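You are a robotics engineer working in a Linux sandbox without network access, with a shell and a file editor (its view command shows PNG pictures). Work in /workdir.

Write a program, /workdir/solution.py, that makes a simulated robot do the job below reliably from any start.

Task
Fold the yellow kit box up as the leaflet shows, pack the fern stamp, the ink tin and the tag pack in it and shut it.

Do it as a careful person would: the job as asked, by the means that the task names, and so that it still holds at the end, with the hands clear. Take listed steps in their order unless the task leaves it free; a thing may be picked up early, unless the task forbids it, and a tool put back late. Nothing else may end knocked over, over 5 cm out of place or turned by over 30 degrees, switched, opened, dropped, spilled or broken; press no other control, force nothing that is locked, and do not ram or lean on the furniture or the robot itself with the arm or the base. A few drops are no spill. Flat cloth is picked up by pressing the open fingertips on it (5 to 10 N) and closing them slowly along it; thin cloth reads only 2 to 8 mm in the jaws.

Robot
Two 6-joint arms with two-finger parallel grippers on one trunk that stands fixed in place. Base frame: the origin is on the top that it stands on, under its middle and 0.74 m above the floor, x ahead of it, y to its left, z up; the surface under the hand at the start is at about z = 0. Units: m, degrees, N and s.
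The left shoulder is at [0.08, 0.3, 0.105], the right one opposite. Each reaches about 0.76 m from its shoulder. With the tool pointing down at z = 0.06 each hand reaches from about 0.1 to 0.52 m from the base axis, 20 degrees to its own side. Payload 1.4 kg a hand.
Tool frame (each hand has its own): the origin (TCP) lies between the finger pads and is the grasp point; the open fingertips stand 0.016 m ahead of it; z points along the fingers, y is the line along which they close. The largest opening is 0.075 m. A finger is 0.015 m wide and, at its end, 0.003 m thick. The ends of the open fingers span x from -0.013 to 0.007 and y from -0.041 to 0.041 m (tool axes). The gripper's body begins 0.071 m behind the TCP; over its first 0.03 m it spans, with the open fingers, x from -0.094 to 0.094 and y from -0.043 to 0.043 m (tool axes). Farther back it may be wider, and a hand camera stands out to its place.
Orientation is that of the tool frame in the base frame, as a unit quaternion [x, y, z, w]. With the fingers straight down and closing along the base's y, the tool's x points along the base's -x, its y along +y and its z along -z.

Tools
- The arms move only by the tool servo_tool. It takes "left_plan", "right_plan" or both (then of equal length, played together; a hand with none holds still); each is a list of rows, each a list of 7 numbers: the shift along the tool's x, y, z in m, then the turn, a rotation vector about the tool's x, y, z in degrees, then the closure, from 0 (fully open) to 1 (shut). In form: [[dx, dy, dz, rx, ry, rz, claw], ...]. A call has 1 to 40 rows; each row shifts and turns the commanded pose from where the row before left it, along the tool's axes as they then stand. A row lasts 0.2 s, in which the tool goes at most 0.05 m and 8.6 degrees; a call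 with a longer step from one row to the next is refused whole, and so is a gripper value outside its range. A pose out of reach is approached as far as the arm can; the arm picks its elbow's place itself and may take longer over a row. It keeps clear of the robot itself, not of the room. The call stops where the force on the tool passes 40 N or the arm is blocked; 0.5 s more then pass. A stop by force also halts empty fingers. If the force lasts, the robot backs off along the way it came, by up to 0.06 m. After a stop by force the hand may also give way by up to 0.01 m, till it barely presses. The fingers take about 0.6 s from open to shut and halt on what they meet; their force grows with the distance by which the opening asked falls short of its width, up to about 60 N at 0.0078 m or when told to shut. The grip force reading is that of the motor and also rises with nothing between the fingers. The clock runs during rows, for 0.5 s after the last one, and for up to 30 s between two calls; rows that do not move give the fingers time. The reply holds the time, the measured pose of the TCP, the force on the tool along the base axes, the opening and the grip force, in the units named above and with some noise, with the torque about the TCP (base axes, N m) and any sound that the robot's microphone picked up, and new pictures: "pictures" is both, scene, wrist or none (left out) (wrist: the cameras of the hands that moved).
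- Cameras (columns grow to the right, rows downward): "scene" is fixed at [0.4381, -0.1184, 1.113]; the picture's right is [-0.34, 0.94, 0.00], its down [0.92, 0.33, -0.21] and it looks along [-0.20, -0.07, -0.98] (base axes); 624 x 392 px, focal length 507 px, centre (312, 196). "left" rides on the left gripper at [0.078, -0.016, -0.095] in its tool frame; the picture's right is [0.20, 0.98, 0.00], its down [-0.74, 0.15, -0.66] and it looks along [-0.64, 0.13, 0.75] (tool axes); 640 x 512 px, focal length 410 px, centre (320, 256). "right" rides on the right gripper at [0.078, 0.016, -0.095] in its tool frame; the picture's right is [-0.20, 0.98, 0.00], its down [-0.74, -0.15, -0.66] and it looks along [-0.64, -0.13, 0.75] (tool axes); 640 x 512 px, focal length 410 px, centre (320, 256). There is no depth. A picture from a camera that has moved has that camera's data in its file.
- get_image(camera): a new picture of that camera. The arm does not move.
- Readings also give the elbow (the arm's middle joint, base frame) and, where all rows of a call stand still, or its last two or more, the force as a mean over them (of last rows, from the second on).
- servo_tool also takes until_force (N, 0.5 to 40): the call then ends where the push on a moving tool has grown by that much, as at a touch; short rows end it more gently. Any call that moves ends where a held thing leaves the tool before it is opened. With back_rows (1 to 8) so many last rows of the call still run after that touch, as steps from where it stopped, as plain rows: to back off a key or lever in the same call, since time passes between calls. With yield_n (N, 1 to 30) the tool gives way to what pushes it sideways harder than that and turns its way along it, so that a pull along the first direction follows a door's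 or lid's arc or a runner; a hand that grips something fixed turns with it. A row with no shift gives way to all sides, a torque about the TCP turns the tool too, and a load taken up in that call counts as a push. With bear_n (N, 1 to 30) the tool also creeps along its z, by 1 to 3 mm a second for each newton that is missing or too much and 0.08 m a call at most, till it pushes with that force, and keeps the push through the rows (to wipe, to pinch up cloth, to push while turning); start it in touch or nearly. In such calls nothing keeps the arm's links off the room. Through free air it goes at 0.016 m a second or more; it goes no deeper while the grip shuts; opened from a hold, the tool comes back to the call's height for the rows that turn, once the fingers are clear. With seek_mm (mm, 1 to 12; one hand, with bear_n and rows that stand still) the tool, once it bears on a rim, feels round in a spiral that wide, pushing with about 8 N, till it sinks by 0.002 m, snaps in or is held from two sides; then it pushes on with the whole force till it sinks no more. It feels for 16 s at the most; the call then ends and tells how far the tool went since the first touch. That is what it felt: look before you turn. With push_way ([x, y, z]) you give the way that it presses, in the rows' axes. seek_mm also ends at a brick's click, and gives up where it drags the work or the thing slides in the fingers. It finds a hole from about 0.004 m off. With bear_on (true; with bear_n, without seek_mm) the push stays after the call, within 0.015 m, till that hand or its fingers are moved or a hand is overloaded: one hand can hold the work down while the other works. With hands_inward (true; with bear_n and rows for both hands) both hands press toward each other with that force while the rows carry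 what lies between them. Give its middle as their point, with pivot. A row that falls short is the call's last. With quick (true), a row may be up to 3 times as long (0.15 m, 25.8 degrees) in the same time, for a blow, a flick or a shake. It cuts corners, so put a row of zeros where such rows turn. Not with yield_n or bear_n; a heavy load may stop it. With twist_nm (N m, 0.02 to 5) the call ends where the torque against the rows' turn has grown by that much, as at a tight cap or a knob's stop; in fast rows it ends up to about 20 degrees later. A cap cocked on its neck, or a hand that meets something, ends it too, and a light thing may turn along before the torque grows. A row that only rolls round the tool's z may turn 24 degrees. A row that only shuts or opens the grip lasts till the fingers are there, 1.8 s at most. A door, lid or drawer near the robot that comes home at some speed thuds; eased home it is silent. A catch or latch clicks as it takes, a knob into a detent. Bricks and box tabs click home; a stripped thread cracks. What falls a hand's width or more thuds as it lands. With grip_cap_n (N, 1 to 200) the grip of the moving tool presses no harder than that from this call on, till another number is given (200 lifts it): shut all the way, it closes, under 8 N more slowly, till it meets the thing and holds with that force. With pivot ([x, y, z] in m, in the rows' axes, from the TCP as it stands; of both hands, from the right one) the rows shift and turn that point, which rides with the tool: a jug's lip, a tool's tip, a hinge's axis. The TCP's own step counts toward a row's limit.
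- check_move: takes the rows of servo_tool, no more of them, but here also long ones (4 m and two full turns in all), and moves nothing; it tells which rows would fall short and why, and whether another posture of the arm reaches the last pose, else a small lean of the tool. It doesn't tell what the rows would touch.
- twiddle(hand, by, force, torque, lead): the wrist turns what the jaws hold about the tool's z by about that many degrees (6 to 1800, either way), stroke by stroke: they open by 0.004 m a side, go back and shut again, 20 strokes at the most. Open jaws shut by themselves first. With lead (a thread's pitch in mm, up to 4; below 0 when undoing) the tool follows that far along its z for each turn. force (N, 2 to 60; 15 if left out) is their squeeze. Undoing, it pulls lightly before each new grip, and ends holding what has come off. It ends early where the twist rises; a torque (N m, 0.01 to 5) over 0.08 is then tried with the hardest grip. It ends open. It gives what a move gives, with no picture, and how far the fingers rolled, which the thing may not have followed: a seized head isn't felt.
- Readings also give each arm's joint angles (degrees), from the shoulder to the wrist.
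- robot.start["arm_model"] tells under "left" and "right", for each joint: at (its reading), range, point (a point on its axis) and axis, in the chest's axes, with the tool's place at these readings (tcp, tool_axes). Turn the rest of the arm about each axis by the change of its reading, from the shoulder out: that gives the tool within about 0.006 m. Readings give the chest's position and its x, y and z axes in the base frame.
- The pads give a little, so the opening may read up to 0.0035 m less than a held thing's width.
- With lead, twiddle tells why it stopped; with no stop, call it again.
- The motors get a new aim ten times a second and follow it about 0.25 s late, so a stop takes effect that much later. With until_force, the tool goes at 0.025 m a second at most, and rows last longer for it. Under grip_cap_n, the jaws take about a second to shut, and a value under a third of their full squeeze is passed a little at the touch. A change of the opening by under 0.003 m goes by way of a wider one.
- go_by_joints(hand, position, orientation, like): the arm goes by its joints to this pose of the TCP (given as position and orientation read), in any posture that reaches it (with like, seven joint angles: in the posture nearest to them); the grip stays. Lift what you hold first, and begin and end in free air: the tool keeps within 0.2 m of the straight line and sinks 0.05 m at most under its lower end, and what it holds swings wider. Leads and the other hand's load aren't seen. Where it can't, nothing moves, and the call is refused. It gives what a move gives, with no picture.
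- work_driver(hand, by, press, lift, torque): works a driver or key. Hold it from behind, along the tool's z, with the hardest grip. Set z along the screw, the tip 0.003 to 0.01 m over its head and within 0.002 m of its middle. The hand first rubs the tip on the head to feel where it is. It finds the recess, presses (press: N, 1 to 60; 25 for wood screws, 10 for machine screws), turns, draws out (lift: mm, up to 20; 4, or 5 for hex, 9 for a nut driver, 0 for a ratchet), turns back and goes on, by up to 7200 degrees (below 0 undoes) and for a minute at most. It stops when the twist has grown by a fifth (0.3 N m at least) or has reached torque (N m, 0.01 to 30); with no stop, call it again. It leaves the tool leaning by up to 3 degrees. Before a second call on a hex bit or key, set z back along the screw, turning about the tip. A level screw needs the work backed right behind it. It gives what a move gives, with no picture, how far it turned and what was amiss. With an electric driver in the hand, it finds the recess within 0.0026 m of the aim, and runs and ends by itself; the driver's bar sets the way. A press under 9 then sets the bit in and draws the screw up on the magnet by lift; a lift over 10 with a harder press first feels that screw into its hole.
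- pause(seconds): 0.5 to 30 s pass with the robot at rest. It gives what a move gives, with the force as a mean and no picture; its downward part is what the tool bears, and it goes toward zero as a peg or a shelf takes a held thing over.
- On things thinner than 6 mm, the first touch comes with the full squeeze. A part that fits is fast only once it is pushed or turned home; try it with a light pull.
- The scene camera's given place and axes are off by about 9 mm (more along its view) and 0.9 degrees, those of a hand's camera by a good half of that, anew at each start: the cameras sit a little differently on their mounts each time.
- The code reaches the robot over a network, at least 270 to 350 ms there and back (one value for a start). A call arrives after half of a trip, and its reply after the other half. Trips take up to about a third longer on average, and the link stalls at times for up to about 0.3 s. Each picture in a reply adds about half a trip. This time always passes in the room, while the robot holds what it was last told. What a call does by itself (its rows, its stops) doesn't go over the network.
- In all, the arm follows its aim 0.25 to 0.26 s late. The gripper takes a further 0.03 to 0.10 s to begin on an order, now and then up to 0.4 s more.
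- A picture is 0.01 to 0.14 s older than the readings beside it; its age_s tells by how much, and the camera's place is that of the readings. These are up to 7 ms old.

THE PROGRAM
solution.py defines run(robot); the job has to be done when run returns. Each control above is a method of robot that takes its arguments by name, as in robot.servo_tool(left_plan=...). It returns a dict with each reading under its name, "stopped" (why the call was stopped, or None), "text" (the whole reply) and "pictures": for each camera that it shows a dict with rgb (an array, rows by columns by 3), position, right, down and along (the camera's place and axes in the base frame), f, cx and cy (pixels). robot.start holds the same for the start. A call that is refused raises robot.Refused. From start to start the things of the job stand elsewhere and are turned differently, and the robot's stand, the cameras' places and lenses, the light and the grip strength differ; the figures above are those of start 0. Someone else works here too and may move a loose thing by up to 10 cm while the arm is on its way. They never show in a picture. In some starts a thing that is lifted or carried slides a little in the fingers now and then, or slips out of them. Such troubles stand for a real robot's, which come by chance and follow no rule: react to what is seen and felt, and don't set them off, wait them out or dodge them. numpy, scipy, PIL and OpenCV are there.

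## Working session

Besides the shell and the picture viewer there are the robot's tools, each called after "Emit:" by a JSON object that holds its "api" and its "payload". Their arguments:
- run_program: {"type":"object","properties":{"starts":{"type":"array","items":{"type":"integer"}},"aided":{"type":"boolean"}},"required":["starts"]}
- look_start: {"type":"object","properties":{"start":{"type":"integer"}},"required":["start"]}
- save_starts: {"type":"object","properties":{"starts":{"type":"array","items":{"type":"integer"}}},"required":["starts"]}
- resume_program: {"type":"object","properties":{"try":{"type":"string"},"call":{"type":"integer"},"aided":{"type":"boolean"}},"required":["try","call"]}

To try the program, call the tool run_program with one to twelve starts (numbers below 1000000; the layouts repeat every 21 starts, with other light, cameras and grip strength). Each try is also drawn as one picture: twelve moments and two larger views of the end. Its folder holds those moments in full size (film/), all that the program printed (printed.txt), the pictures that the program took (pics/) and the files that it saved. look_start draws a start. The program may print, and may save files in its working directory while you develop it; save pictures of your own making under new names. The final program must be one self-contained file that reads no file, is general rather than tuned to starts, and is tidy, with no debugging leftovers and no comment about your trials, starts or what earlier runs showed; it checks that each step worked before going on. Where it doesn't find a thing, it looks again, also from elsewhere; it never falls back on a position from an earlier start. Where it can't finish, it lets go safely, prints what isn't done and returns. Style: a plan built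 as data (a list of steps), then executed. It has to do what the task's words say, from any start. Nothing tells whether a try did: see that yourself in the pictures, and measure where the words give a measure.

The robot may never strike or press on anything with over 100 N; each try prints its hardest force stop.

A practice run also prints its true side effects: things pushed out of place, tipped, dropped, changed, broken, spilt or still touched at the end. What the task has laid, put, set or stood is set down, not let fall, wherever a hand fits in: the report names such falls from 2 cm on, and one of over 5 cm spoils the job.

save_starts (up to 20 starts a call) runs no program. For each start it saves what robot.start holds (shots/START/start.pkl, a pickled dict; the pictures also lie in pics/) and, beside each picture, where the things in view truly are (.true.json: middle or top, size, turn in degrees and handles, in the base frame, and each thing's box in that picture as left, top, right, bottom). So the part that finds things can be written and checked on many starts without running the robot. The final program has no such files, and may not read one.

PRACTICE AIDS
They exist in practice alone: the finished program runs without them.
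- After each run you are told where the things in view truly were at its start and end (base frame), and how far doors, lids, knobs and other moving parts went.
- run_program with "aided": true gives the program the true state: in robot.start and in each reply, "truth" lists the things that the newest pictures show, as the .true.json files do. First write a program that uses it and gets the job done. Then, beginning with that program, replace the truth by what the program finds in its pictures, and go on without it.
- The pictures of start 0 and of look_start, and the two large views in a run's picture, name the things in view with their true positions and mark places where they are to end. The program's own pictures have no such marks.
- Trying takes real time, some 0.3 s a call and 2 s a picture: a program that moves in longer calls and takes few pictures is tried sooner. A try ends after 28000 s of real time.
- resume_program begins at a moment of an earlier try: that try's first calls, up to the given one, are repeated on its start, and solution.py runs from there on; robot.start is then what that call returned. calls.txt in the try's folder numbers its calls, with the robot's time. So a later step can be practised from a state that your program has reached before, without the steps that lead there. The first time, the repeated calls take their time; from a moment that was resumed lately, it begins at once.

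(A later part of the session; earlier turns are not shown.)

```bash
cd /workdir; cat src/e_fold.py; cat src/z_plan.py
```

```text
# ---------------------------------------------------------------- folding

RUB = 7     # the thrust with which an edge is rubbed up
FRONT_SHAPES = [{"front wall": a, "inner wall": b} for a in range(0, 71, 10) for b in range(0, 151, 15)]


class Hinge(NamedTuple):
    """A panel that lies flat on the table, and the closed hand that is to fold it up."""
    job: Job
    hand: str
    panels: tuple           # those that bend, the outermost last
    crease: np.ndarray
    out: np.ndarray         # from the crease to the free edge
    depth: float
    camera_side: np.ndarray
    aside: float = 0        # the hand leans toward its camera's side
    slant: float = 28       # and at most so far outward

    @property
    def edge(self):
        axes, shift = panel_frames(self.job.folds)[self.panels[-1]]
        return axes @ (self.crease + self.depth * self.out) + shift - CARD / 2 * Z

    @property
    def swing(self):
        return atan2(self.edge[2], (self.edge - self.crease) @ self.out)

    def at(self, swing, gap=2, slant=0, below=0, push=0, thrust=0):
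        """An aim by the free edge as it stands at that swing; push acts across the panel, thrust along it."""
        along, normal = cos(swing) * self.out + sin(swing) * Z, cos(swing) * Z - sin(swing) * self.out
        pointing = cos(self.aside) * lean(self.out, min(slant, self.slant)) - sin(self.aside) * self.camera_side
        return self.job.aim(self.crease + (self.depth + gap) * along - below * Z, pointing,
                            self.camera_side, force=push * normal - thrust * along)

    def rub_up(self, swing, slant):
        """Set the fingertips on the table against the cut edge and take it up with them."""
        meet = [self.at(0, 9, -2, below) for below in (-6, -3, -1)]
        meet += [self.at(0, 8, -2, 1, -1), self.at(0, 1, -2, 2, -3, RUB), self.at(0, 1, -2, 2, -2, RUB),
                 self.at(0, 1, -2, 1, 0, RUB)]
        self.job.arms.move({self.hand: meet + [
            self.at(a, 1, slant * min(1, a / 9), 0, min(2.5, a / 12), RUB)
            for a in np.linspace(0, swing, 4 + int(swing / 10))[1:]]}, step=9)

    def lift_edge(self, enough):
        """Each lift leaves the edge a little higher, and so gives the next one more hold."""
        job, arms, hand = self.job, self.job.arms, self.hand
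        arms.swing({hand: self.at(0, 10, below=-70)})
        for lifts in range(7):
            job.glance(hand, self.panels if lifts else ())
            arms.move({hand: self.at(0, 10, below=-10)})
            arms.settle([hand], 2.5)
            if self.swing >= enough:
                return
            if self.swing < 3:
                self.rub_up(8, -5)
                arms.move({hand: [self.at(8, 1, -5, thrust=RUB)] * 3 + [self.at(6, 3, -5), self.at(4, 12, -2, -4)]})
            swing = 45 - self.swing / 2
            self.rub_up(swing, -9)
            arms.wait(2.5)
            arms.move({hand: [self.at(swing, 3, -9), self.at(swing, 16), self.at(0, 10, below=-70)]}, step=18)
        raise Failure("the edge slips off the fingers")

    def fold(self, angle, press):
        """Take the edge up, push the panel over, and press it there to set."""
        def on_way(swing, share=1, rise=0):
            over = np.interp(swing, (60, 110), (0, 1))
            push = min(press, np.interp(swing, (0, 60, 100, 137, 160), (1.5, 3, 4.4, 7, 20)))
            return self.at(swing, 2 - 15 * over, np.interp(swing, (10, 70), (8, 28)),
                           (8 - rise) * (1 - over) + 4 * over * cos(swing), share * push, 3 * (1 - over))

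        job, arms, hand = self.job, self.job.arms, self.hand
        self.lift_edge(15)
        start = np.clip(self.swing - 4, 12, 55)
        arms.move({hand: [on_way(start, 0).but(job.axes @ self.out * 16, force=ZERO), on_way(start, 0)]
                   + [on_way(a) for a in np.linspace(start, 55, 4)]}, step=8)
        rise = 0
        for share in (1, 1.3, 1.6, 1.9):    # a finger that hangs low jams against the edge
            rise = np.clip(arms.aim[hand].point[2] - arms.actual(hand)[2], -3, 16)
            arms.move({hand: [on_way(a, share, rise) for a in (58, 64, 70)]}, step=8)
            if (arms.actual(hand) - arms.aim[hand].point) @ job.axes @ self.out < 8:
                break
        else:
            raise Failure("the panel does not go over")
        rise = np.clip(arms.aim[hand].point[2] - arms.actual(hand)[2], -3, 8)
        arms.move({hand: [on_way(a, rise=rise) for a in np.linspace(76, min(angle, 125), 6)]}, step=8)
        if angle > 135:
            arms.move({hand: [on_way(a) for a in np.linspace(135, angle, 3)]}, step=9)
        arms.wait(5)
        arms.move({hand: [on_way(a, max(0, a - 95) / (angle - 85)) for a in np.linspace(angle - 15, 85, 4)]
                   + [self.at(50, -6, 28), self.at(55, 45, 20)]}, step=14)


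def hold_down(job, hand, spot, pointing, camera_side, opening, press=16):
    """Pin the base to the table; gives the way by which the hand is to leave."""
    def above(height, force=0):
        point = vec(*spot, CARD + min(height, 20)) - pointing * max(0, height - 20)
        return job.aim(point, pointing, camera_side, opening, force=-force * Z)

    job.arms.swing({hand: above(90)})
    job.glance(hand)
    job.arms.move({hand: above(12)})
    job.arms.settle([hand], 2.5)
    give = np.linalg.norm(forward(hand, above(0, press).joints(hand))[0] - above(0).tcp)
    job.arms.move({hand: [above(4), above(-2), above(0, press * min(1, MOST_GIVE / give))]})
    return {hand: [above(0), above(20), above(90)]}


def hold_from_afar(job, hand):
    """Pin the base with a hand that leans toward its shoulder, clear of the other arm."""
    spot = vec(-34, 48, 0)
    home = job.axes.T @ (arm_base(hand) - job.point(spot)) * (1, 1, 0)
    slant = np.interp(np.linalg.norm(home), (300, 460), (15, 43))
    return hold_down(job, hand, spot[:2], lean(home - 200 * X * (slant < 25), slant), rot_z(-20) @ home, 0, 22)


def hold_from_side(job, hand, y=0):
    out = SIGN[hand] * X
    return hold_down(job, hand, (26 * SIGN[hand], y), lean(out, 27), .2 * out - Y, 0, 22)


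def fold_side(job, attempt, side, hold):
    helper, name, out = OTHER[side], side + " side", SIGN[side] * X
    hinge = Hinge(job, side, (name,), SIDE_X * out, out, SIDE_DEPTH, -Y)
    job.arms.swing({side: hinge.at(0, 15, below=-75)})
    away = hold(job, helper)
    again = attempt * (job.folds[name] > 60)
    hinge.fold(156 + 3 * again, 16.5 + 1.5 * again)
    job.arms.move(away)
    job.stand_back([helper])
    ears = side + " front ear", side + " back ear"      # the pressing spreads them
    job.inspect({name: 90, **dict.fromkeys(ears, -25)},
                [sweep(name, range(0, 112, 4)), [dict.fromkeys(ears, angle) for angle in range(-60, 5, 4)]])


def fold_ear(job, attempt, name):
    """Lead an ear round with the closed fingers, low and far from its crease so that its wall does not give."""
    side = name.split()[0]
    arms, out, end = job.arms, SIGN[side] * X, np.sign(PANELS[name].crease[1]) * Y

    def on_arc(swing, height=14, push=0):
        along, normal = cos(swing) * end - sin(swing) * out, -sin(swing) * end - cos(swing) * out
        point = (SIDE_X + 2) * out + EAR_Y * end + (42 - end[1]) * along - 6 * normal + height * Z
        return job.aim(point, lean(out, np.interp(swing, (0, 90, 140), (35, 15, 2))),
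                       out - np.interp(swing, (0, 90), (2, 1.4)) * end, force=push * normal)

    away = hold_down(job, OTHER[side], (-55 * out - 24 * end)[:2], lean(.3 * end - out, 20), .8 * end - out, 0, 20)
    start = job.folds[name] - 30
    arms.swing({side: on_arc(start, 150)})
    arms.move({side: on_arc(start, 85)})
    job.glance(side)
    arms.move({side: on_arc(start)})
    arms.settle([side], 3)
    swings = np.r_[start, np.arange(start + 24, 70, 4), np.linspace(max(70, start), 148 + 4 * attempt, 7)]
    arms.move({side: [on_arc(a, push=np.interp(a, (0, 90), (0, 1.2))) for a in swings]}, step=8)
    arms.wait(4)
    arms.move({side: [on_arc(125), on_arc(95), on_arc(65), on_arc(60, 75), on_arc(0, 150)]}, step=18)
    job.stand_back([side])
    arms.move(away)
    job.inspect({name: 88, side + " side": job.folds[side + " side"]}, [sweep(name, range(0, 120, 4))])


def at_front(job, y, z, back=30, opening=0, push=(0, 0), finger=Y, squeeze=False):
    """An aim for the right hand in the middle plane of the box, its jaws closing along the box's y."""
    return job.aim((9, y, z), rot_x(back) @ lean(X, 22), X, opening, finger, vec(0, *push), squeeze)


def hold_for_front(job):
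    return hold_down(job, "left", (-38, 34), rot_x(-16) @ lean(-X, 33), -X, 0, 18)


def inspect_front(job, wall, roll, rolls):
    job.inspect({"front wall": wall, "inner wall": roll},
                [[{"front wall": a, "inner wall": b} for a in range(0, 91, 10) for b in rolls]])


def crease_wall_top(job, attempt):
    """Lift the front strip by its edge, take hold of it, and bend it over against the table."""
    arms, hand = job.arms, "right"

    def holding(wall, back, press=0):
        y, z = FRONT_Y - 48 * cos(wall) - 38 * sin(back), 48 * sin(wall) + 38 * cos(back)
        return at_front(job, y, z, back, push=(0, -press))

    away = hold_for_front(job)
    hinge = Hinge(job, hand, ("front wall", "inner wall"), -101 * Y, -Y, 76.5, X)
    hinge.lift_edge(9)
    _, y, z = hinge.edge - FRONT_Y * Y
    arc = [at_front(job, FRONT_Y - radius * cos(a), radius * sin(a) - 11, min(26, 10 + a / 3),
                    push=(max(.6, 3.4 - a / 20), 1.5))
           for a, radius in np.linspace((atan2(z, -y), np.hypot(y, z) - 4), (68, min(91, np.hypot(y, z) - 5)), 6)]
    arms.move({hand: [arc[0].but(job.axes @ (-14 * Y), force=ZERO)] + arc}, step=9)
    arms.wait(3)
    arms.move({hand: [at_front(job, -160, 66, 18), at_front(job, -178, 62, 12), at_front(job, -170, 100, 10),
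                      at_front(job, -118, 100, 10, 60)]}, grip_cap_n=25)
    arms.move({hand: [at_front(job, -124, 46, 14, 60), at_front(job, -110, 58, 18, 44),
                      at_front(job, -106, 70, 18, 20), holding(48, 15), holding(48, 15)]}, step=9)
    if not 0 < arms.opening(hand) < 6:
        raise Failure("the inner wall is not in the hand")
    arms.move({hand: [holding(35, 0), holding(18, -12, 1), holding(0, -24, 5)]}, step=8)
    arms.wait(4)
    arms.move({hand: [holding(20, -24), holding(40, -22), holding(55, -20)]}, step=10)
    arms.wait(3)
    arms.move({hand: [at_front(job, -112, 66, -5, opening, finger=ZERO) for opening in (20, 45)]
               + [at_front(job, -125, 130, 5, 45, finger=ZERO)]})
    job.stand_back([hand])
    arms.move(away)
    inspect_front(job, 30, 62, range(0, 91, 15))


def raise_front_wall(job, attempt):
    arms, hand = job.arms, "right"
    away = hold_for_front(job)
    arms.swing({hand: at_front(job, -150, 140, 10)})
    job.glance(hand)
    arms.move({hand: [at_front(job, -155, 35, 14), at_front(job, -145, 10, 18)]})
    arms.settle([hand], 3)
    arms.move({hand: [at_front(job, -124, 10, 28, push=(1, 1)), at_front(job, -110, 22, push=(1, 2)),
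                      at_front(job, -98, 30, 25, push=(2, 2)), at_front(job, -78, 37, 20, push=(4, 0))]}, step=8)
    arms.wait(4)
    arms.move({hand: [at_front(job, -105, 32, 25), at_front(job, -135, 45, 25), at_front(job, -140, 145, 12)]})
    job.stand_back([hand])
    arms.move(away)
    inspect_front(job, 50, job.folds["inner wall"], [job.folds["inner wall"]])


def seat_tabs(job):
    """Press on the top of the front wall till its tabs are all the way in."""
    arms, hand = job.arms, "right"

    def on_top(height, press=0):
        return job.aim((0, FRONT_Y + 4.5, height), lean(X, 10), -Y, 40, force=-press * Z)

    job.tracker.expect_folds({"front wall": 90, "inner wall": 180, "left side": 90, "right side": 90}, 2)
    arms.swing({hand: on_top(100)})
    job.glance(hand)
    arms.move({hand: on_top(60)})
    arms.settle([hand])
    arms.move({hand: [on_top(50), on_top(50, 6), on_top(50, 24)]}, step=14)
    arms.wait(3)
    arms.move({hand: [on_top(50), on_top(110)]})


def roll_over(job, attempt):
    """Break the inner wall down over the ears with the far finger, pinch it upright and lever its tabs home."""
    arms, hand = job.arms, "right"

    def astride(height, opening, back, squeeze=False):
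        return at_front(job, -82, height, back, opening, (0, -2 * (not squeeze)), -Y, squeeze)

    def levering(back, press):
        return at_front(job, -72, 16, back, 9.5 * cos(back) - 24 * sin(back), (0, -press), squeeze=True)

    away = hold_for_front(job)
    arms.swing({hand: at_front(job, -125, 140, 12)})
    job.glance(hand)
    arms.move({hand: at_front(job, -115, 76, 22, 52)}, grip_cap_n=200)
    arms.settle([hand])
    arms.move({hand: [at_front(job, *row) for row in (
        (-90, 78, 25, 52, (.5, 0)), (-64, 78, 25, 52, (1, 0)), (-44, 72, 25, 52, (1.5, 0)), (-37, 60, 22, 52, (1, -1)),
        (-37, 46, 18, 52, (0, -4)), (-42, 33, 14, 48, (-1, -4)), (-52, 23, 10, 38, (-2, -3)))]}, step=6)
    arms.heard = ""
    arms.move({hand: [astride(17, 28, 0), astride(15, 28, -4)]}, step=5)
    arms.move({hand: [astride(14, 11, -4, True)] * 8}, step=8)
    if not 6 < arms.opening(hand) < 13:
        raise Failure("the inner wall does not come upright")
    arms.move(away)
    job.stand_back(["left"])
    arms.move({hand: [levering(-4, 8)] * 2}, grip_cap_n=20)
    for back in (-18, -27):
        if "click" not in arms.heard:
            arms.move({hand: [levering(back, 8)] * 4}, step=5)
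    arms.move({hand: [levering(0, 0)] + [at_front(job, -60, 16, 0, 31)] * 3 + [at_front(job, -62, 76, 4, 31)]}, step=14)
    if "click" in arms.heard:
        seat_tabs(job)
    job.tracker.expect_folds({side + " side": 90 for side in HANDS})
    inspect_front(job, *((90, 180, [180]) if "click" in arms.heard else (52, 120, range(60, 181, 15))))


# ---------------------------------------------------------------- the plan

class Step(NamedTuple):
    name: str
    action: object          # action(job, attempt, *arguments)
    done: object            # done(job)
    arguments: tuple = ()
    shapes: object = ({},)  # the folds in which a mishap may leave the box
    tries: int = 4


def folded(angle, *names):
    return lambda job: all(job.folds[name] >= angle for name in names)


def lid_slopes(angle, wings=0):
    return lambda job: lid_folds(job).sum() >= angle and folded(wings, "left wing", "right wing")(job)


def folding(name, action, panel, angle, *arguments):
    return Step(name.format(panel), action, folded(angle, panel), arguments, sweep(panel, range(-32, 120, 4)))


def placing(name, goal, room):
    return Step(name, place_box, lambda job: lies_at(job, goal, room), (goal, room))


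def packing(name):
    return Step(f"pack the {name}", pack, lambda job: name in job.packed, (name,), tries=5)


PLAN = [
    Step("find the flat box", find_blank, lambda job: job.obstacles is not None, tries=3),
    folding("fold the {} up", fold_side, "right side", 84, "right", hold_from_afar),
    Step("free the flap from the cloth", free_flap, lambda job: job.snag is None, tries=5),
    placing("turn the box to face the robot", WORK, 235),
    folding("fold the {} up", fold_side, "left side", 84, "left", hold_from_side),
    folding("fold the {} in", fold_ear, "left front ear", 76, "left front ear"),
    folding("fold the {} in", fold_ear, "left back ear", 76, "left back ear"),
    placing("make room for the right hand", WORK, 0),
    folding("fold the {} in", fold_ear, "right front ear", 76, "right front ear"),
    folding("fold the {} in", fold_ear, "right back ear", 76, "right back ear"),
    Step("crease the top of the front wall", crease_wall_top, folded(45, "inner wall"), shapes=FRONT_SHAPES),
    Step("fold the front wall up", raise_front_wall, folded(42, "front wall"), shapes=FRONT_SHAPES),
    Step("roll the front wall over", roll_over, folded(82, "front wall"), shapes=FRONT_SHAPES),
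    placing("draw the lid onto the table", LID_WORK, 225),
    folding("crease the {}", fold_flap, "flap", 82),
    folding("crease the {}", fold_wing, "left wing", 48, "left"),
    folding("crease the {}", fold_wing, "right wing", 48, "right"),
    placing("make room before the box", *PACKING),
    Step("fold the back wall up", raise_back_wall, folded(35, "back wall"), shapes=LID_SHAPES),
    packing("fern stamp"),
    packing("ink tin"),
    packing("tag pack"),
    Step("tuck the wings in", tuck_wings, lid_slopes(112, 77), shapes=LID_SHAPES),
    Step("shut the lid", shut_lid, lid_slopes(176), shapes=LID_SHAPES),
]


def carry_out(job, step):
    """Try a step till it is seen to be done; tells whether it is."""
    mishaps = Failure, job.robot.Refused
    for attempt in range(step.tries):
        if step.done(job):
            return True
        try:
            step.action(job, attempt, *step.arguments)
        except mishaps as mishap:
            print(f"{step.name}: {mishap}")
            try:
                job.recover([step.shapes])
            except mishaps as worse:
                print(f"{step.name}: {worse}")
                return False
    return step.done(job)


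def run(robot):
    job = Job(robot)
    for number, step in enumerate(PLAN):
        if not carry_out(job, step):
            print("Not done:", "; ".join(step.name for step in PLAN[number:]))
            return
```

```bash
cd /workdir; cat src/d_job.py
```

```text
# ---------------------------------------------------------------- the job

def lean(toward, angle):
    """The way the fingers point when the hand's top leans so far toward a level direction."""
    return -cos(angle) * Z - sin(angle) * unit(toward)


def parked(hand):
    """An aim at which a hand is out of the other one's way."""
    return Aim(vec(330, 290 * SIDE[hand], 170), frame(lean(-X, 15), -X))


def sweep(name, angles):
    return [{name: angle} for angle in angles]


class Job:
    """The robot, and what it knows about the box."""

    WATCH = {"left": ((-60, 200, 150), -40), "right": ((-100, -140, 150), 25)}   # place and heading

    def __init__(self, robot):
        self.robot = robot
        self.arms = Arms(robot)
        self.tracker = Tracker(robot.start)
        self.obstacles = None
        self.snag = None            # the places of cloth that is joined to the blank
        self.heap = None            # where that cloth belongs
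        self.packed = set()
        self.room_to_left = 0       # the table is free up to this y

    @property
    def folds(self):
        return self.tracker.folds

    @property
    def axes(self):
        return rot_z(self.tracker.pose[2])

    def point(self, local):
        return vec(*self.tracker.pose[:2], 0) + self.axes @ local

    def aim(self, point, pointing, camera_side, opening=0, finger=ZERO, force=ZERO, squeeze=False):
        """An aim told in the box frame; finger picks the fingertip that lies that way."""
        axes = frame(pointing, camera_side)
        return Aim(self.point(point), self.axes @ axes, opening, np.sign(axes[:, 1] @ finger),
                   self.axes @ force, squeeze)

    def shoot(self, name):
        return Shot(name, self.robot.get_image(camera=name)["pictures"][name], self.arms.reply)

    def learn(self, shots, doubts=(), reach=50):
        seen = self.tracker.update(shots, doubts, reach) > .5
        self.arms.offsets = {hand: self.tracker.state[where] for hand, where in Tracker.OFFSETS.items()}
        return seen

    def glance(self, hand, moved=()):
        """Take the box's place, and the folds that have moved, anew from a hand that is about to work on it."""
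        before = self.tracker.pose.copy()
        self.tracker.expect_pose(5)
        self.tracker.expect_folds({name: self.folds[name] + 4 for name in moved}, 8)
        if not self.learn([self.shoot(hand)], [sweep(name, range(0, 50, 4)) for name in moved]) \
                or np.linalg.norm(self.tracker.pose - before) > 20:
            raise Failure("the box is not where it was")

    def watch(self, hand, centre=None):
        """The aim from which a hand overlooks the work."""
        if centre is None:
            centre = vec(max(self.tracker.pose[0], 270), self.tracker.pose[1], 0)
        place, heading = self.WATCH[hand]
        back = -rot_z(heading)[:, 0]
        return Aim(np.clip(centre, (240, -160, 0), (350, -20, 0)) + place, frame(lean(back, 12), back))

    def stand_back(self, hands=HANDS):
        self.arms.swing({hand: self.watch(hand) for hand in hands})

    def stand_aside(self, farther=0):
        """Take both arms out of the scene camera's view of the work."""
        aims = {}
        for hand, place in (("left", vec(330, 330 + 20 * farther, 200)), ("right", vec(170 - 40 * farther, -620, 200))):
            back = (arm_base(hand) - place) * (1, 1, 0)
            aims[hand] = Aim(place, frame(lean(back, 25), back), OPEN)
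        self.arms.swing(aims)

    def inspect(self, expected=None, doubts=()):
        """Step back and measure the box with all three cameras."""
        self.stand_back()
        self.arms.wait(.5)
        self.measure([self.shoot(name) for name in ("scene", *HANDS)], expected, doubts)

    def measure(self, shots, expected, doubts):
        """Fit the box to pictures, as expected or else as it was; search for it if need be."""
        before = self.tracker.pose
        shapes = [expected, {name: self.folds[name] for name in expected}] if expected else [{}]
        for scope in ((), (130, 21), (250, 60), (1000, 180)):
            for folds in shapes:
                self.tracker.expect_folds(folds)
                self.tracker.expect_pose(12)
                if scope:
                    self.tracker.search(shots[0], before, *scope)
                if self.learn(shots, doubts):
                    return
        self.tracker.expect_pose(12, before)
        raise Failure("the box cannot be made out")

    def recover(self, doubts):
        """After a mishap, let go and see how the box is now, if need be with the arms out of the view."""
        self.let_go()
        if self.obstacles is None:
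            return
        try:
            self.inspect(doubts=doubts)
        except Failure:
            self.stand_aside()
            self.measure([self.shoot("scene")], None, doubts)
            self.inspect(doubts=doubts)

    def let_go(self):
        """Take the pressure off, open the hands and lift them clear."""
        arms = self.arms
        for hand in sorted(HANDS, key=lambda hand: np.linalg.norm(arms.aim[hand].force)):
            arms.rest(hand)
            with suppress(Failure):
                arms.swing({hand: arms.aim[hand]})
                if arms.opening(hand) > arms.jaws[hand] + 1:
                    arms.move({hand: [arms.aim[hand].but(opening=min(OPEN, arms.opening(hand) + 14))] * 3})
        for hand in 2 * sorted(HANDS, key=lambda hand: -arms.aim[hand].point[2]):
            aim = arms.aim[hand]
            out = aim.but(-aim.axes[:, 2] * np.clip(110 - aim.point[2], 0, 85))
            rise = max(0, 150 - out.point[2])
            with suppress(Failure):     # the other hand may be in the way until it is lifted
                arms.move({hand: [out, out.but(rise * (Z + .5 * SIDE[hand] * Y))]})
            arms.rest(hand)


# ---------------------------------------------------------------- finding and placing the blank

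WORK = vec(320, -62, -90)           # the box is folded with its lid away from the robot
LID_WORK = vec(200, -62, -90)       # here the lid too lies on the table
PACKING = vec(305, -50, -90), 160   # and here a hand fits between the box and the robot
TABLE_X = 425                       # the table reaches at least this far
BLANK_MIDDLE = 55 * Y
MOST_PULL = 23                      # on cloth that has caught on the blank
STRAIGHT = 3                        # a route begins with so many poses in a straight line


def obstacle_map(shot, camera, blank):
    """What stands on the table besides the blank."""
    x, y = np.meshgrid(GRID_X, GRID_Y, indexing="ij")
    free_view = from_above(shot.hidden | blank, camera, outside=1) == 0
    colour = np.log(from_above(shot.rgb, camera) + 5)
    colour -= np.median(colour[free_view & (np.abs(x - 240) < 170) & (np.abs(y + 80) < 220)], 0)
    things = ((np.ptp(colour, axis=2) > .3) | (colour.mean(2) < -.36)) & (x < TABLE_X)
    things |= (from_above(shot.yellow, camera) > .5) & (x < TABLE_X + 40)
    things = cv2.morphologyEx((things & free_view).astype("u1"), cv2.MORPH_OPEN, np.ones((4, 4)))
    return cv2.morphologyEx(things, cv2.MORPH_CLOSE, np.ones((15, 15))) > 0


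def yellow_patch(shot, camera, points):
    """The yellow pixels that hang together with most of these points."""
    labels = cv2.connectedComponents(grown(shot.yellow > .5, 1))[1]
    column, row = np.clip(camera.project(points), 0, np.array(labels.shape[::-1]) - 1).astype(int).T
    return labels == 1 + np.bincount(labels[row, column], minlength=2)[1:].argmax()


def places_of(chart):
    rows, columns = np.nonzero(chart)
    return np.c_[GRID_X[rows], GRID_Y[columns], 0 * rows]


def survey(job, shot):
    """Note what stands round the blank, and what cloth is joined to its flap."""
    camera = job.tracker.camera(shot)
    outlines = [outline @ job.axes.T + job.point(ZERO) for outline in panel_corners(job.folds)]
    blank = grown(camera.cover(shot.light.shape, outlines), 2)
    job.obstacles = obstacle_map(shot, camera, blank)
    blocked = job.obstacles[(GRID_X > 150) & (GRID_X < TABLE_X)].sum(0) > 3
    job.room_to_left = GRID_Y[blocked & (GRID_Y > 30)].min(initial=400)
    joined = yellow_patch(shot, camera, np.array([outline.mean(0) for outline in outlines])) > grown(blank, 2)
    cloth = places_of(from_above(joined, camera, 15) > .5)
    job.snag = cloth if len(cloth) > 80 else None
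    if job.heap is None and job.snag is not None:
        job.heap = np.median(cloth, 0)


def find_blank(job, attempt):
    """Find the blank from above, then learn the errors of the arms and cameras on it."""
    arms, tracker = job.arms, job.tracker
    arms.move({hand: arms.aim[hand].but(50 * Z) for hand in HANDS})
    job.stand_aside(attempt)
    scene = job.shoot("scene")
    if tracker.search(scene) < .7 or not job.learn([scene], reach=24):
        raise Failure("the flat box is not to be seen")
    for hand in HANDS:
        shots = []
        nearest = next(y for y in range(60 * SIDE[hand] - 40, 900, 10)
                       if np.linalg.norm((job.point(y * Y) - arm_base(hand))[:2]) > 255)
        for target, height, swivel in ((0, 130, 0), (70, 90, -30), (30, 70, 35)):
            centre = job.point((nearest + target) * Y)
            back = unit((arm_base(hand) - centre) * (1, 1, 0))
            camera_side = rot_z(swivel * SIDE[hand]) @ back
            view = Aim(centre + 20 * camera_side + height * Z, frame(lean(back, 16), camera_side), OPEN)
            if not shots:
                arms.swing({hand: view.but(50 * Z)})
            arms.move({hand: [view] * 3})
            shots.append(job.shoot(hand))
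        tracker.fit_mount(hand, shots)
        if not job.learn(shots, reach=110):
            raise Failure(f"the {hand} hand's camera does not make out the box")
        arms.move({hand: view.but(80 * Z)})
        arms.swing({hand: job.watch(hand).but(70 * Y * (hand == "left"))})
    survey(job, scene)


def route(job, goal):
    """Poses that draw the blank straight out from what may lie on its lid, then take it to a goal by a free way."""
    def hazard(part, margin):
        distance = cv2.distanceTransform((~(job.obstacles & part)).astype("u1"), cv2.DIST_L2, 5) * CELL
        return np.maximum(1 - distance / margin, 0) ** 2

    start = job.tracker.pose
    angle = wrap(goal[2] - start[2])
    yaws = start[2] + angle * np.r_[np.zeros(STRAIGHT + 1), np.linspace(0, 1, int(abs(angle) / 7) + 2), 1, 1]
    left, right = hazard(GRID_Y > 60, 60), hazard(GRID_Y <= 60, 24)
    xs, ys = GRID_X[::2], GRID_Y[::2]
    cost = (xs[:, None] - start[0]) ** 2. + (ys - start[1]) ** 2.
    sideways = (xs[:, None] - start[0]) * cos(start[2]) + (ys - start[1]) * sin(start[2])
    costs = []
    for number, yaw in enumerate(yaws):
        for axis in (0, 1):
            cost = np.min([np.roll(cost, k, axis) + .25 * k * k for k in range(-8, 9)], 0)
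        flat = number <= STRAIGHT
        outline = stencil([corners @ rot_z(yaw).T for corners in panel_corners(job.folds)], 330)
        beyond = xs + (rot_z(yaw) @ BLANK_MIDDLE)[0] - (TABLE_X - 45)
        cost = cost + overlap((12 if flat else 4) * left + 8 * right, outline)[::2, ::2] \
            + 40 * np.maximum(beyond, 0)[:, None] + flat * sideways ** 2
        costs.append(cost)
    poses = [vec(*goal[:2], yaws[-1])]
    for yaw, cost in zip(yaws[::-1], costs[::-1]):
        away = ((xs[:, None] - poses[0][0]) ** 2 + (ys - poses[0][1]) ** 2) / (2 * CELL) ** 2
        row, column = np.unravel_index((cost + .25 * away).argmin(), cost.shape)
        poses.insert(0, vec(xs[row], ys[column], yaw))
    poses = np.array([start] + poses[1:])
    poses[1:-1] = (poses[:-2] + 2 * poses[1:-1] + poses[2:]) / 4
    return poses


def take_wall(job, grip, back=0):
    """Take the box by its right side wall; gives the way by which the hand is to leave."""
    arms, hand = job.arms, "right"
    middle = SIDE_X + 30 * cos(job.folds["right side"])

    def astride(height, opening, x=middle):
        return job.aim((x, 0, height), lean(-Y, back), -Y, opening)

    arms.swing({hand: astride(110, 44)})
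    job.glance(hand)
    arms.move({hand: astride(62, 44)}, grip_cap_n=grip)
    arms.settle([hand], 3)
    arms.move({hand: [astride(14, 44), astride(14, 20)] + [astride(14, 0, SIDE_X)] * 3}, step=14)
    if not 0 < arms.opening(hand) < 7:
        raise Failure("the side wall is not in the hand")
    return lambda: {hand: [astride(14, 0, SIDE_X), astride(14, 20, SIDE_X + 3), astride(14, 44), astride(110, 44)]}


def carrying(job, pose, lift=0, pitch=0, back=0):
    """The aim at which the hand on the side wall has the box at a pose, lifted and with its lid pitched up."""
    job.tracker.expect_pose(10, pose)
    tilt = rot_x(pitch) @ rot_y((95 - job.folds["right side"]) * min(1, lift / 42))
    return job.aim(tilt @ (SIDE_X, 0, 17) + lift * Z, tilt @ lean(-Y, back), tilt @ -Y)


def slide(job, poses):
    """Take the box through the poses; in a turn its lid is raised."""
    away = take_wall(job, 30)
    raised = (np.arange(len(poses)) > STRAIGHT) * np.clip(np.abs(poses[:, 2] - poses[-1, 2]) / 25 - .3, 0, 1)
    job.arms.move({"right": [carrying(job, pose, 42 * share, 9 * share) for pose, share in zip(poses, raised)]}, step=8)
    job.arms.move(away(), step=14)


def pose_with(local, place, yaw):
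    """The pose at which a point of the box lies at a place."""
    return vec(*(place - rot_z(yaw) @ local)[:2], yaw)


def draw_out(job):
    """Draw the flap back from the cloth as far as there is room."""
    edge, yaw = (FLAP_Y + FLAP_DEPTH) * Y, job.tracker.pose[2]
    room = cv2.distanceTransform((~(job.obstacles & (GRID_Y < 0))).astype("u1"), cv2.DIST_L2, 5) * CELL
    corners = np.vstack(panel_corners(job.folds))
    merits = {}
    for swivel in range(-15, 31, 3):
        for back in range(20, 61, 10):
            pose = pose_with(edge + back * Y, job.point(edge), yaw + swivel)
            clearance = sample(room, cell_of(corners @ rot_z(pose[2]).T + pose)[None]).min()
            merits[tuple(pose)] = back + 3 * min(clearance, 10) - abs(swivel) / 2 - max(0, abs(pose[0] - 285) - 55)
    slide(job, np.linspace(job.tracker.pose, max(merits, key=merits.get), STRAIGHT + 1))


def tug(job, on_flap):
    """Pinch the cloth where it has caught on a corner of the flap and draw the box off it; tells if they came apart."""
    arms, start, lift, back = job.arms, job.tracker.pose, 125, 25
    cloth = (job.snag - job.point(ZERO)) @ job.axes
    corner = vec(65, FLAP_Y + FLAP_DEPTH, 0)
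    if (np.linalg.norm(cloth - corner, axis=1) < 24).sum() < 12:
        corner[0] = -65
    spot, opening = (corner * (.74, 1, 1) - 16 * Y, 48) if on_flap else (corner + 22 * Y, OPEN)
    pinch = job.aim(spot + 3 * Z, -Z, Y + .4 * X, opening)
    heap = pinch.but(job.heap - pinch.point + (0, -45, 50), opening=0)
    anchor = heap.but((0, 85, lift - 40))
    line = unit((anchor.point - (420, -300, 0)) * (1, 1, 0))
    yaw = atan2(-line[0], line[1]) - 15 + corner[0] / 13

    def apart(distance, tension=0):
        pose = pose_with(corner, anchor.point - distance * line, yaw)
        return carrying(job, pose, lift, 0, back).but(force=-tension * line)

    arms.swing({"left": pinch.but(150 * Z)})
    away = take_wall(job, 200, back)
    arms.move({"left": [pinch.but(10 * Z), pinch.but(force=-3 * Z), pinch.but(force=-3 * Z, opening=0)]})
    tension = 0
    with suppress(Failure):     # whatever comes of the pull, both things have to be laid down
        arms.move({"left": [pinch.but(lift * Z, opening=0), anchor],
                   "right": [carrying(job, start, lift, 0, back), apart(90)]})
        for distance in range(125, 340, 35):
            tension = max(0, arms.force("right") @ line)
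            if tension > MOST_PULL or distance > 160 and tension < 3:
                break
            arms.move({"right": apart(distance, tension)})
    if tension > MOST_PULL:
        arms.move({"right": arms.aim["right"]})
        arms.move({"left": [anchor, heap], "right": [apart(90), carrying(job, start, 45, 0, back)]})
    with suppress(Failure):
        arms.move({"left": [heap, *[heap.but(opening=OPEN)] * 2, heap.but(130 * Z, opening=OPEN)]})
    shot = job.shoot("scene")
    camera = job.tracker.camera(shot)
    lid = np.array([job.point((x, y, arms.aim["right"].point[2] - 25)) for x in (-50, 0, 50) for y in (150, 200, 250)])
    parted = not (yellow_patch(shot, camera, lid) & yellow_patch(shot, camera, job.snag)).any()
    arms.move({"right": [carrying(job, start, height, height / 25, back) for height in (lift if parted else 45, 0)]}, step=14)
    arms.move(away(), step=14)
    return parted


def free_flap(job, attempt):
    job.arms.swing({"left": parked("left")})
    parted = tug(job, attempt % 2) if attempt else draw_out(job)
    job.inspect({name: job.folds[name] for name in ("right side", "back wall", "lid")})
    job.stand_aside()
    shot = job.shoot("scene")
    job.tracker.mark_arms(shot)
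    survey(job, shot)
    if parted:
        job.snag = None


def fitted(job, goal, room):
    """A pose moved to the right as far as it takes to have that much room on its left."""
    return vec(goal[0], np.clip(job.room_to_left - room, goal[1] - 55, goal[1]), goal[2])


def lies_at(job, goal, room):
    error = wrap(job.tracker.pose - fitted(job, goal, room), vec(9000, 9000, 360))
    return (np.abs(error) < (14, 12, 4)).all()


def place_box(job, attempt, goal, room):
    start, goal = job.tracker.pose, fitted(job, goal, room)
    job.arms.swing({"left": parked("left")})
    slide(job, route(job, goal) if abs(goal[2] - start[2]) > 10 else np.linspace(start, goal, STRAIGHT + 1))
    job.inspect({"right side": job.folds["right side"]})
```

```bash
cd /workdir; cat src/a_head.py
```

```text
"""Fold the kit box, pack the three goods into it and shut it.

Lengths are in mm, angles in degrees and forces in N.  The box frame lies in the
middle of the box's base, with x toward its right side, y toward the lid and z up.
"""
import re
from contextlib import suppress
from functools import partial
from typing import NamedTuple

import cv2
import numpy as np
from scipy.spatial.transform import Rotation

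X, Y, Z = np.eye(3)
ZERO = np.zeros(3)
HANDS = ("left", "right")
SIDE = {"left": 1, "right": -1}
OTHER = {"left": "right", "right": "left"}


class Failure(Exception):
    """A step cannot be carried out."""


# ---------------------------------------------------------------- geometry

def sin(angle):
    return np.sin(np.radians(angle))


def cos(angle):
    return np.cos(np.radians(angle))


def atan2(y, x):
    return np.degrees(np.arctan2(y, x))


def wrap(angle, period=360):
    return (angle + period / 2) % period - period / 2


def vec(*values):
    return np.array(values, float)


def unit(v):
    return np.asarray(v, float) / np.linalg.norm(v)


def rot_x(angle):
    c, s = cos(angle), sin(angle)
    return np.array([[1, 0, 0], [0, c, -s], [0, s, c]])


def rot_y(angle):
    c, s = cos(angle), sin(angle)
    return np.array([[c, 0, s], [0, 1, 0], [-s, 0, c]])


def rot_z(angle):
    c, s = cos(angle), sin(angle)
    return np.array([[c, -s, 0], [s, c, 0], [0, 0, 1]])


def turn(rotvec):
    return Rotation.from_rotvec(np.radians(rotvec)).as_matrix()


def rotvec_of(matrix):
    return np.degrees(Rotation.from_matrix(matrix).as_rotvec())


def frame(z, x):
    """Axes with the given z and with x as near to the given one as can be."""
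    z = unit(z)
    x = unit(np.asarray(x, float) - z * (z @ x))
    return np.column_stack([x, np.cross(z, x), z])


def orthonormal(matrix):
    u, _, v = np.linalg.svd(matrix)
    return u @ v


# ---------------------------------------------------------------- the arms

JOINT_RANGE = np.array([[-148, 173], [-88, 118], [2, 175], [-88, 88], [2, 178], [-118, 118]], float)
JOINT_STIFFNESS = vec(63, 85, 80, 11, 11, 10) * 1000    # N mm / rad
JOINT_FRICTION = vec(.17, .48, .38, .17, .26, .26)      # how far a joint trails its command
UPPER_ARM, FOREARM, WRIST = vec(0, 0, 264), vec(245, 0, 60), vec(74, 0, 0)
WRIST_TO_TCP = vec(44, 0, 166.3)                        # tool axes
MOST_GIVE = 104                                         # an arm this far behind its command is not yet blocked
FINGERTIP = 16
OPEN = 75


def arm_base(hand):
    return vec(60, 300 * SIDE[hand], 105)


def arm_links(hand, q):
    """Shoulder, elbow, both wrist points and TCP, and the tool's axes."""
    side = SIDE[hand]
    axes = rot_z(-side * q[0])
    points = [arm_base(hand) + 20 * axes[:, 0]]
    for pitch, link in ((q[1], UPPER_ARM), (q[2] - 90, FOREARM), (q[3], WRIST)):
        axes = axes @ rot_y(pitch)
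        points.append(points[-1] + axes @ link)
    axes = axes @ rot_z(side * (q[4] - 90)) @ rot_x(-side * q[5]) @ rot_y(90)
    return points + [points[-1] + axes @ WRIST_TO_TCP], axes


def forward(hand, q):
    points, axes = arm_links(hand, q)
    return points[-1], axes


def inverse(hand, tcp, axes):
    """Joint angles for a pose, and their margin to the limits (below 0: out of reach)."""
    side = SIDE[hand]
    wrist = tcp - axes @ WRIST_TO_TCP - arm_base(hand)
    azimuth = atan2(wrist[1], wrist[0])
    local = rot_z(-azimuth) @ axes @ rot_y(-90)
    pitch = atan2(-local[2, 0], local[0, 0])
    yaw = np.degrees(np.arcsin(np.clip(local[1, 0], -1, 1)))
    rest = rot_z(-yaw) @ rot_y(-pitch) @ local
    out = np.hypot(*wrist[:2]) - 20 - WRIST[0] * cos(pitch)
    up = wrist[2] + WRIST[0] * sin(pitch)
    a, b = UPPER_ARM[2], np.linalg.norm(FOREARM)
    stretch = (out * out + up * up - a * a - b * b) / (2 * a * b)
    bend = np.degrees(np.arccos(np.clip(stretch, -1, 1)))
    shoulder = atan2(out, up) - atan2(b * sin(bend), a + b * cos(bend))
    elbow = bend + atan2(FOREARM[2], FOREARM[0])
    q = vec(-side * azimuth, shoulder, elbow, pitch - shoulder - elbow + 90,
            90 + side * yaw, -side * atan2(rest[2, 1], rest[1, 1]))
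    return q, min((q - JOINT_RANGE[:, 0]).min(), (JOINT_RANGE[:, 1] - q).min(), (.97 - stretch) * 100)


def jacobian(hand, q, offset):
    """Shift of a point of the tool per radian of each joint."""
    def place(angles):
        tcp, axes = forward(hand, angles)
        return tcp + axes @ offset
    here = place(q)
    return np.column_stack([(place(q + .01 * d) - here) / np.radians(.01) for d in np.eye(6)])


def read_pose(reply, hand):
    return (np.array(reply[hand + "_position"]) * 1000,
            Rotation.from_quat(reply[hand + "_orientation"]).as_matrix())


def read_joints(reply, hand):
    return inverse(hand, *read_pose(reply, hand))[0]


class Aim(NamedTuple):
    """Where a hand is meant to be and how hard it is meant to push."""
    point: np.ndarray           # a fingertip, or the middle between the two
    axes: np.ndarray
    opening: float = 0
    finger: float = 0           # the fingertip at point: 1 or -1 along the tool's y
    force: np.ndarray = ZERO
    squeeze: bool = False       # the jaws are told to shut, whatever their opening

    @property
    def offset(self):
        return vec(0, self.finger * self.opening / 2, FINGERTIP)

    @property
    def tcp(self):
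        return self.point - self.axes @ self.offset

    def but(self, shift=ZERO, **changes):
        return self._replace(point=self.point + shift, **changes)

    def joints(self, hand, offsets=np.zeros(6)):
        """The joint angles to ask for, so that the soft arm gives the force at the point."""
        aim = self
        hinge = unit(np.cross(Z, arm_base(hand) - self.point))
        for _ in range(12):     # where the wrist falls short, the hand rolls back or leans toward its shoulder
            q, margin = inverse(hand, aim.tcp, aim.axes)
            if self.force.any():
                q = q + np.degrees(jacobian(hand, q, self.offset).T @ self.force / JOINT_STIFFNESS)
            margin = min(margin, JOINT_RANGE[3, 1] - q[3] + offsets[3])
            if margin > 2:
                return q
            axis = SIDE[hand] * np.sign(q[5]) * aim.axes[:, 2] if abs(q[5]) > JOINT_RANGE[5, 1] - 2 else hinge
            aim = aim.but(axes=turn(axis * min(6, 2.5 - margin)) @ aim.axes)
        raise Failure(f"the {hand} hand cannot reach {self.point.round()}")

    def toward(self, goal, share):
        start = self.tcp + self.axes @ self._replace(finger=goal.finger).offset
        return goal._replace(
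            point=start + (goal.point - start) * share,
            axes=self.axes @ turn(rotvec_of(self.axes.T @ goal.axes) * share),
            opening=self.opening + (goal.opening - self.opening) * share,
            force=self.force + (goal.force - self.force) * share)


class Arms:
    """Moves the hands, making up for joint offsets, sag and friction."""

    def __init__(self, robot):
        self.robot = robot
        self.reply = robot.start
        self.offsets = {hand: np.zeros(6) for hand in HANDS}    # true minus read angles
        self.jaws = {hand: OPEN for hand in HANDS}
        self.command = {hand: read_pose(self.reply, hand) for hand in HANDS}
        self.aim, self.joints, self.sag, self.heading = {}, {}, {}, {}
        self.heard = ""
        for hand in HANDS:
            self.rest(hand)

    def true_joints(self, hand):
        return read_joints(self.reply, hand) + self.offsets[hand]

    def opening(self, hand):
        return self.reply[hand + "_width"] * 1000

    def force(self, hand):
        return np.array(self.reply[hand + "_contact_force"])

    def actual(self, hand):
        """Where the point that was last aimed has got to."""
        tcp, axes = forward(hand, self.true_joints(hand))
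        return tcp + axes @ self.aim[hand].offset

    def rest(self, hand):
        """Take the pose that the hand has as its aim."""
        self._check_command([hand], 4)
        self.joints[hand] = inverse(hand, *self.command[hand])[0] + self.offsets[hand]
        self.sag[hand] = self.heading[hand] = np.zeros(6)
        tcp, axes = forward(hand, self.true_joints(hand))
        self.aim[hand] = Aim(tcp + FINGERTIP * axes[:, 2], axes, self.jaws[hand])

    def move(self, paths, step=25, **options):
        """Lead the hands along straight lines through their aims, in step with each other."""
        paths = {hand: [path] if isinstance(path, Aim) else path for hand, path in paths.items()}
        rows = {hand: [] for hand in paths}
        last = {hand: self.aim[hand] for hand in paths}
        for i in range(max(map(len, paths.values()))):
            goals = {hand: path[min(i, len(path) - 1)] for hand, path in paths.items()}
            count = max(max(self._row_count(hand, last[hand].joints(hand), goal.joints(hand), step),
                            int(abs(goal.opening - last[hand].opening) * 2 / step))
                        for hand, goal in goals.items())
            for hand, goal in goals.items():
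                for k in range(1, count + 1):
                    aim = last[hand].toward(goal, k / count)
                    rows[hand].append((aim.joints(hand, self.offsets[hand]), 0 if aim.squeeze else aim.opening))
            last = goals
        self._play(rows, last, options)

    def swing(self, goals):
        """Take the hands through free air to their aims by turning the joints evenly."""
        ends = {hand: goal.joints(hand, self.offsets[hand]) for hand, goal in goals.items()}
        count = 1
        while True:
            ways = {hand: np.linspace(self.joints[hand], end, count + 1) for hand, end in ends.items()}
            if all(self._row_count(hand, a, b, 35) == 1
                   for hand, way in ways.items() for a, b in zip(way, way[1:])):
                break
            count += 1 + count // 6
        self._play({hand: [(q, 0 if goal.squeeze else goal.opening) for q in ways[hand][1:]]
                    for hand, goal in goals.items()}, goals, {})
        self._check_command(goals, 2.8)

    def settle(self, hands, within=1.5):
        """In free air, work off what the hands lack to their aims."""
        for _ in range(3):
            off = [h for h in hands if np.linalg.norm(self.actual(h) - self.aim[h].point) > within]
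            if not off:
                return
            for hand in off:
                asked = inverse(hand, *self.command[hand])[0] - JOINT_FRICTION * self.heading[hand]
                self.sag[hand] = np.clip(asked - read_joints(self.reply, hand), -2.5, 2.5)
            self.move({hand: self.aim[hand] for hand in off})

    def fits(self, hand, aim):
        """Whether the robot's own body leaves the hand room at an aim."""
        tcp, axes = self.command[hand]
        row = [*(axes.T @ (aim.tcp - tcp) / 1000).tolist(), *rotvec_of(axes.T @ aim.axes).tolist(), 0.]
        return "no clear posture" not in self.robot.check_move(**{hand + "_plan": [row]})["text"]

    def wait(self, seconds):
        self._receive(self.robot.pause(seconds=seconds))

    @staticmethod
    def _row_count(hand, start, end, step):
        (p, a), (q, b) = forward(hand, start), forward(hand, end)
        return int(max(np.linalg.norm(q - p) / step, np.linalg.norm(rotvec_of(a.T @ b)) / min(7, step / 2))) + 1

    def _row(self, hand, q, jaws):
        self.heading[hand] = np.clip(self.heading[hand] + (q - self.joints[hand]) / .25, -1, 1)
        self.joints[hand] = q
        q = q - self.offsets[hand] + self.sag[hand] + JOINT_FRICTION * self.heading[hand]
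        goal, goal_axes = forward(hand, np.clip(q, JOINT_RANGE[:, 0] + .5, JOINT_RANGE[:, 1] - .5))
        tcp, axes = self.command[hand]
        shift, twist = axes.T @ (goal - tcp), rotvec_of(axes.T @ goal_axes)
        scale = 1 / max(1, np.linalg.norm(shift) / 49, np.linalg.norm(twist) / 8.5)
        self.command[hand] = tcp + axes @ shift * scale, axes @ turn(twist * scale)
        if abs(jaws - self.jaws[hand]) > 3.2 or jaws in (0, OPEN):   # smaller changes open the jaws first
            self.jaws[hand] = jaws
        return [*(shift * scale / 1000).tolist(), *(twist * scale).tolist(),
                float(np.clip(1 - self.jaws[hand] / OPEN, 0, 1))]

    def _play(self, rows, goals, options):
        self.aim.update(goals)
        self._check_command(rows, 7)
        while count := len(next(iter(rows.values()))):
            played = self._call({hand: way[:40] for hand, way in rows.items()}, options)
            if stop := self.reply["stopped"]:
                self.command = {hand: read_pose(self.reply, hand) for hand in HANDS}
                slipped = re.search(r"row (\d+).*left the tool", stop)
                if not slipped:
                    raise Failure(stop)
                played = min(int(slipped[1]), max(1, count - 3))
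                for hand in HANDS:      # card that gives way in the jaws halts both arms
                    rows.setdefault(hand, [(self.joints[hand], self.jaws[hand])] * count)
            rows = {hand: way[played:] for hand, way in rows.items()}

    def _call(self, rows, options):
        """Play the rows up to the first that falls short; gives how many were played."""
        plans, commands = {}, {hand: [self.command[hand]] for hand in rows}
        for hand, way in rows.items():
            for row in way:
                plans.setdefault(hand + "_plan", []).append(self._row(hand, *row))
                commands[hand].append(self.command[hand])
        self._receive(self.robot.servo_tool(**plans, **options))
        short = re.search(r"(\w+) hand out of reach.*row (\d+).*short by ([\d.]+) m and ([\d.]+)", self.reply["text"])
        if not short:
            return 40
        hand, played, lack = short[1], int(short[2]), float(short[3]) * 1000
        self.command.update({hand: commands[hand][played] for hand in rows})
        before, asked = (Aim(tcp + FINGERTIP * axes[:, 2], axes) for tcp, axes in commands[hand][played - 1:played + 1])
        reached = asked.toward(before, min(1, lack / max(1, np.linalg.norm(asked.tcp - before.tcp))))
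        self.command[hand] = reached.tcp, reached.axes
        if lack > 10 or float(short[4]) > 5:
            raise Failure(f"the {hand} arm cannot go where it should")
        return played

    def _receive(self, reply):
        self.reply = reply
        self.heard += reply["text"]

    def _check_command(self, hands, within):
        """The robot gives up a command that it cannot follow; an unloaded hand shows what took its place."""
        for hand in hands:
            q = read_joints(self.reply, hand)
            if np.linalg.norm(self.force(hand)) < 4 and np.abs(inverse(hand, *self.command[hand])[0] - q).max() > within:
                self.command[hand] = forward(hand, q + JOINT_FRICTION * self.heading[hand])
                self.sag[hand] = np.zeros(6)
```

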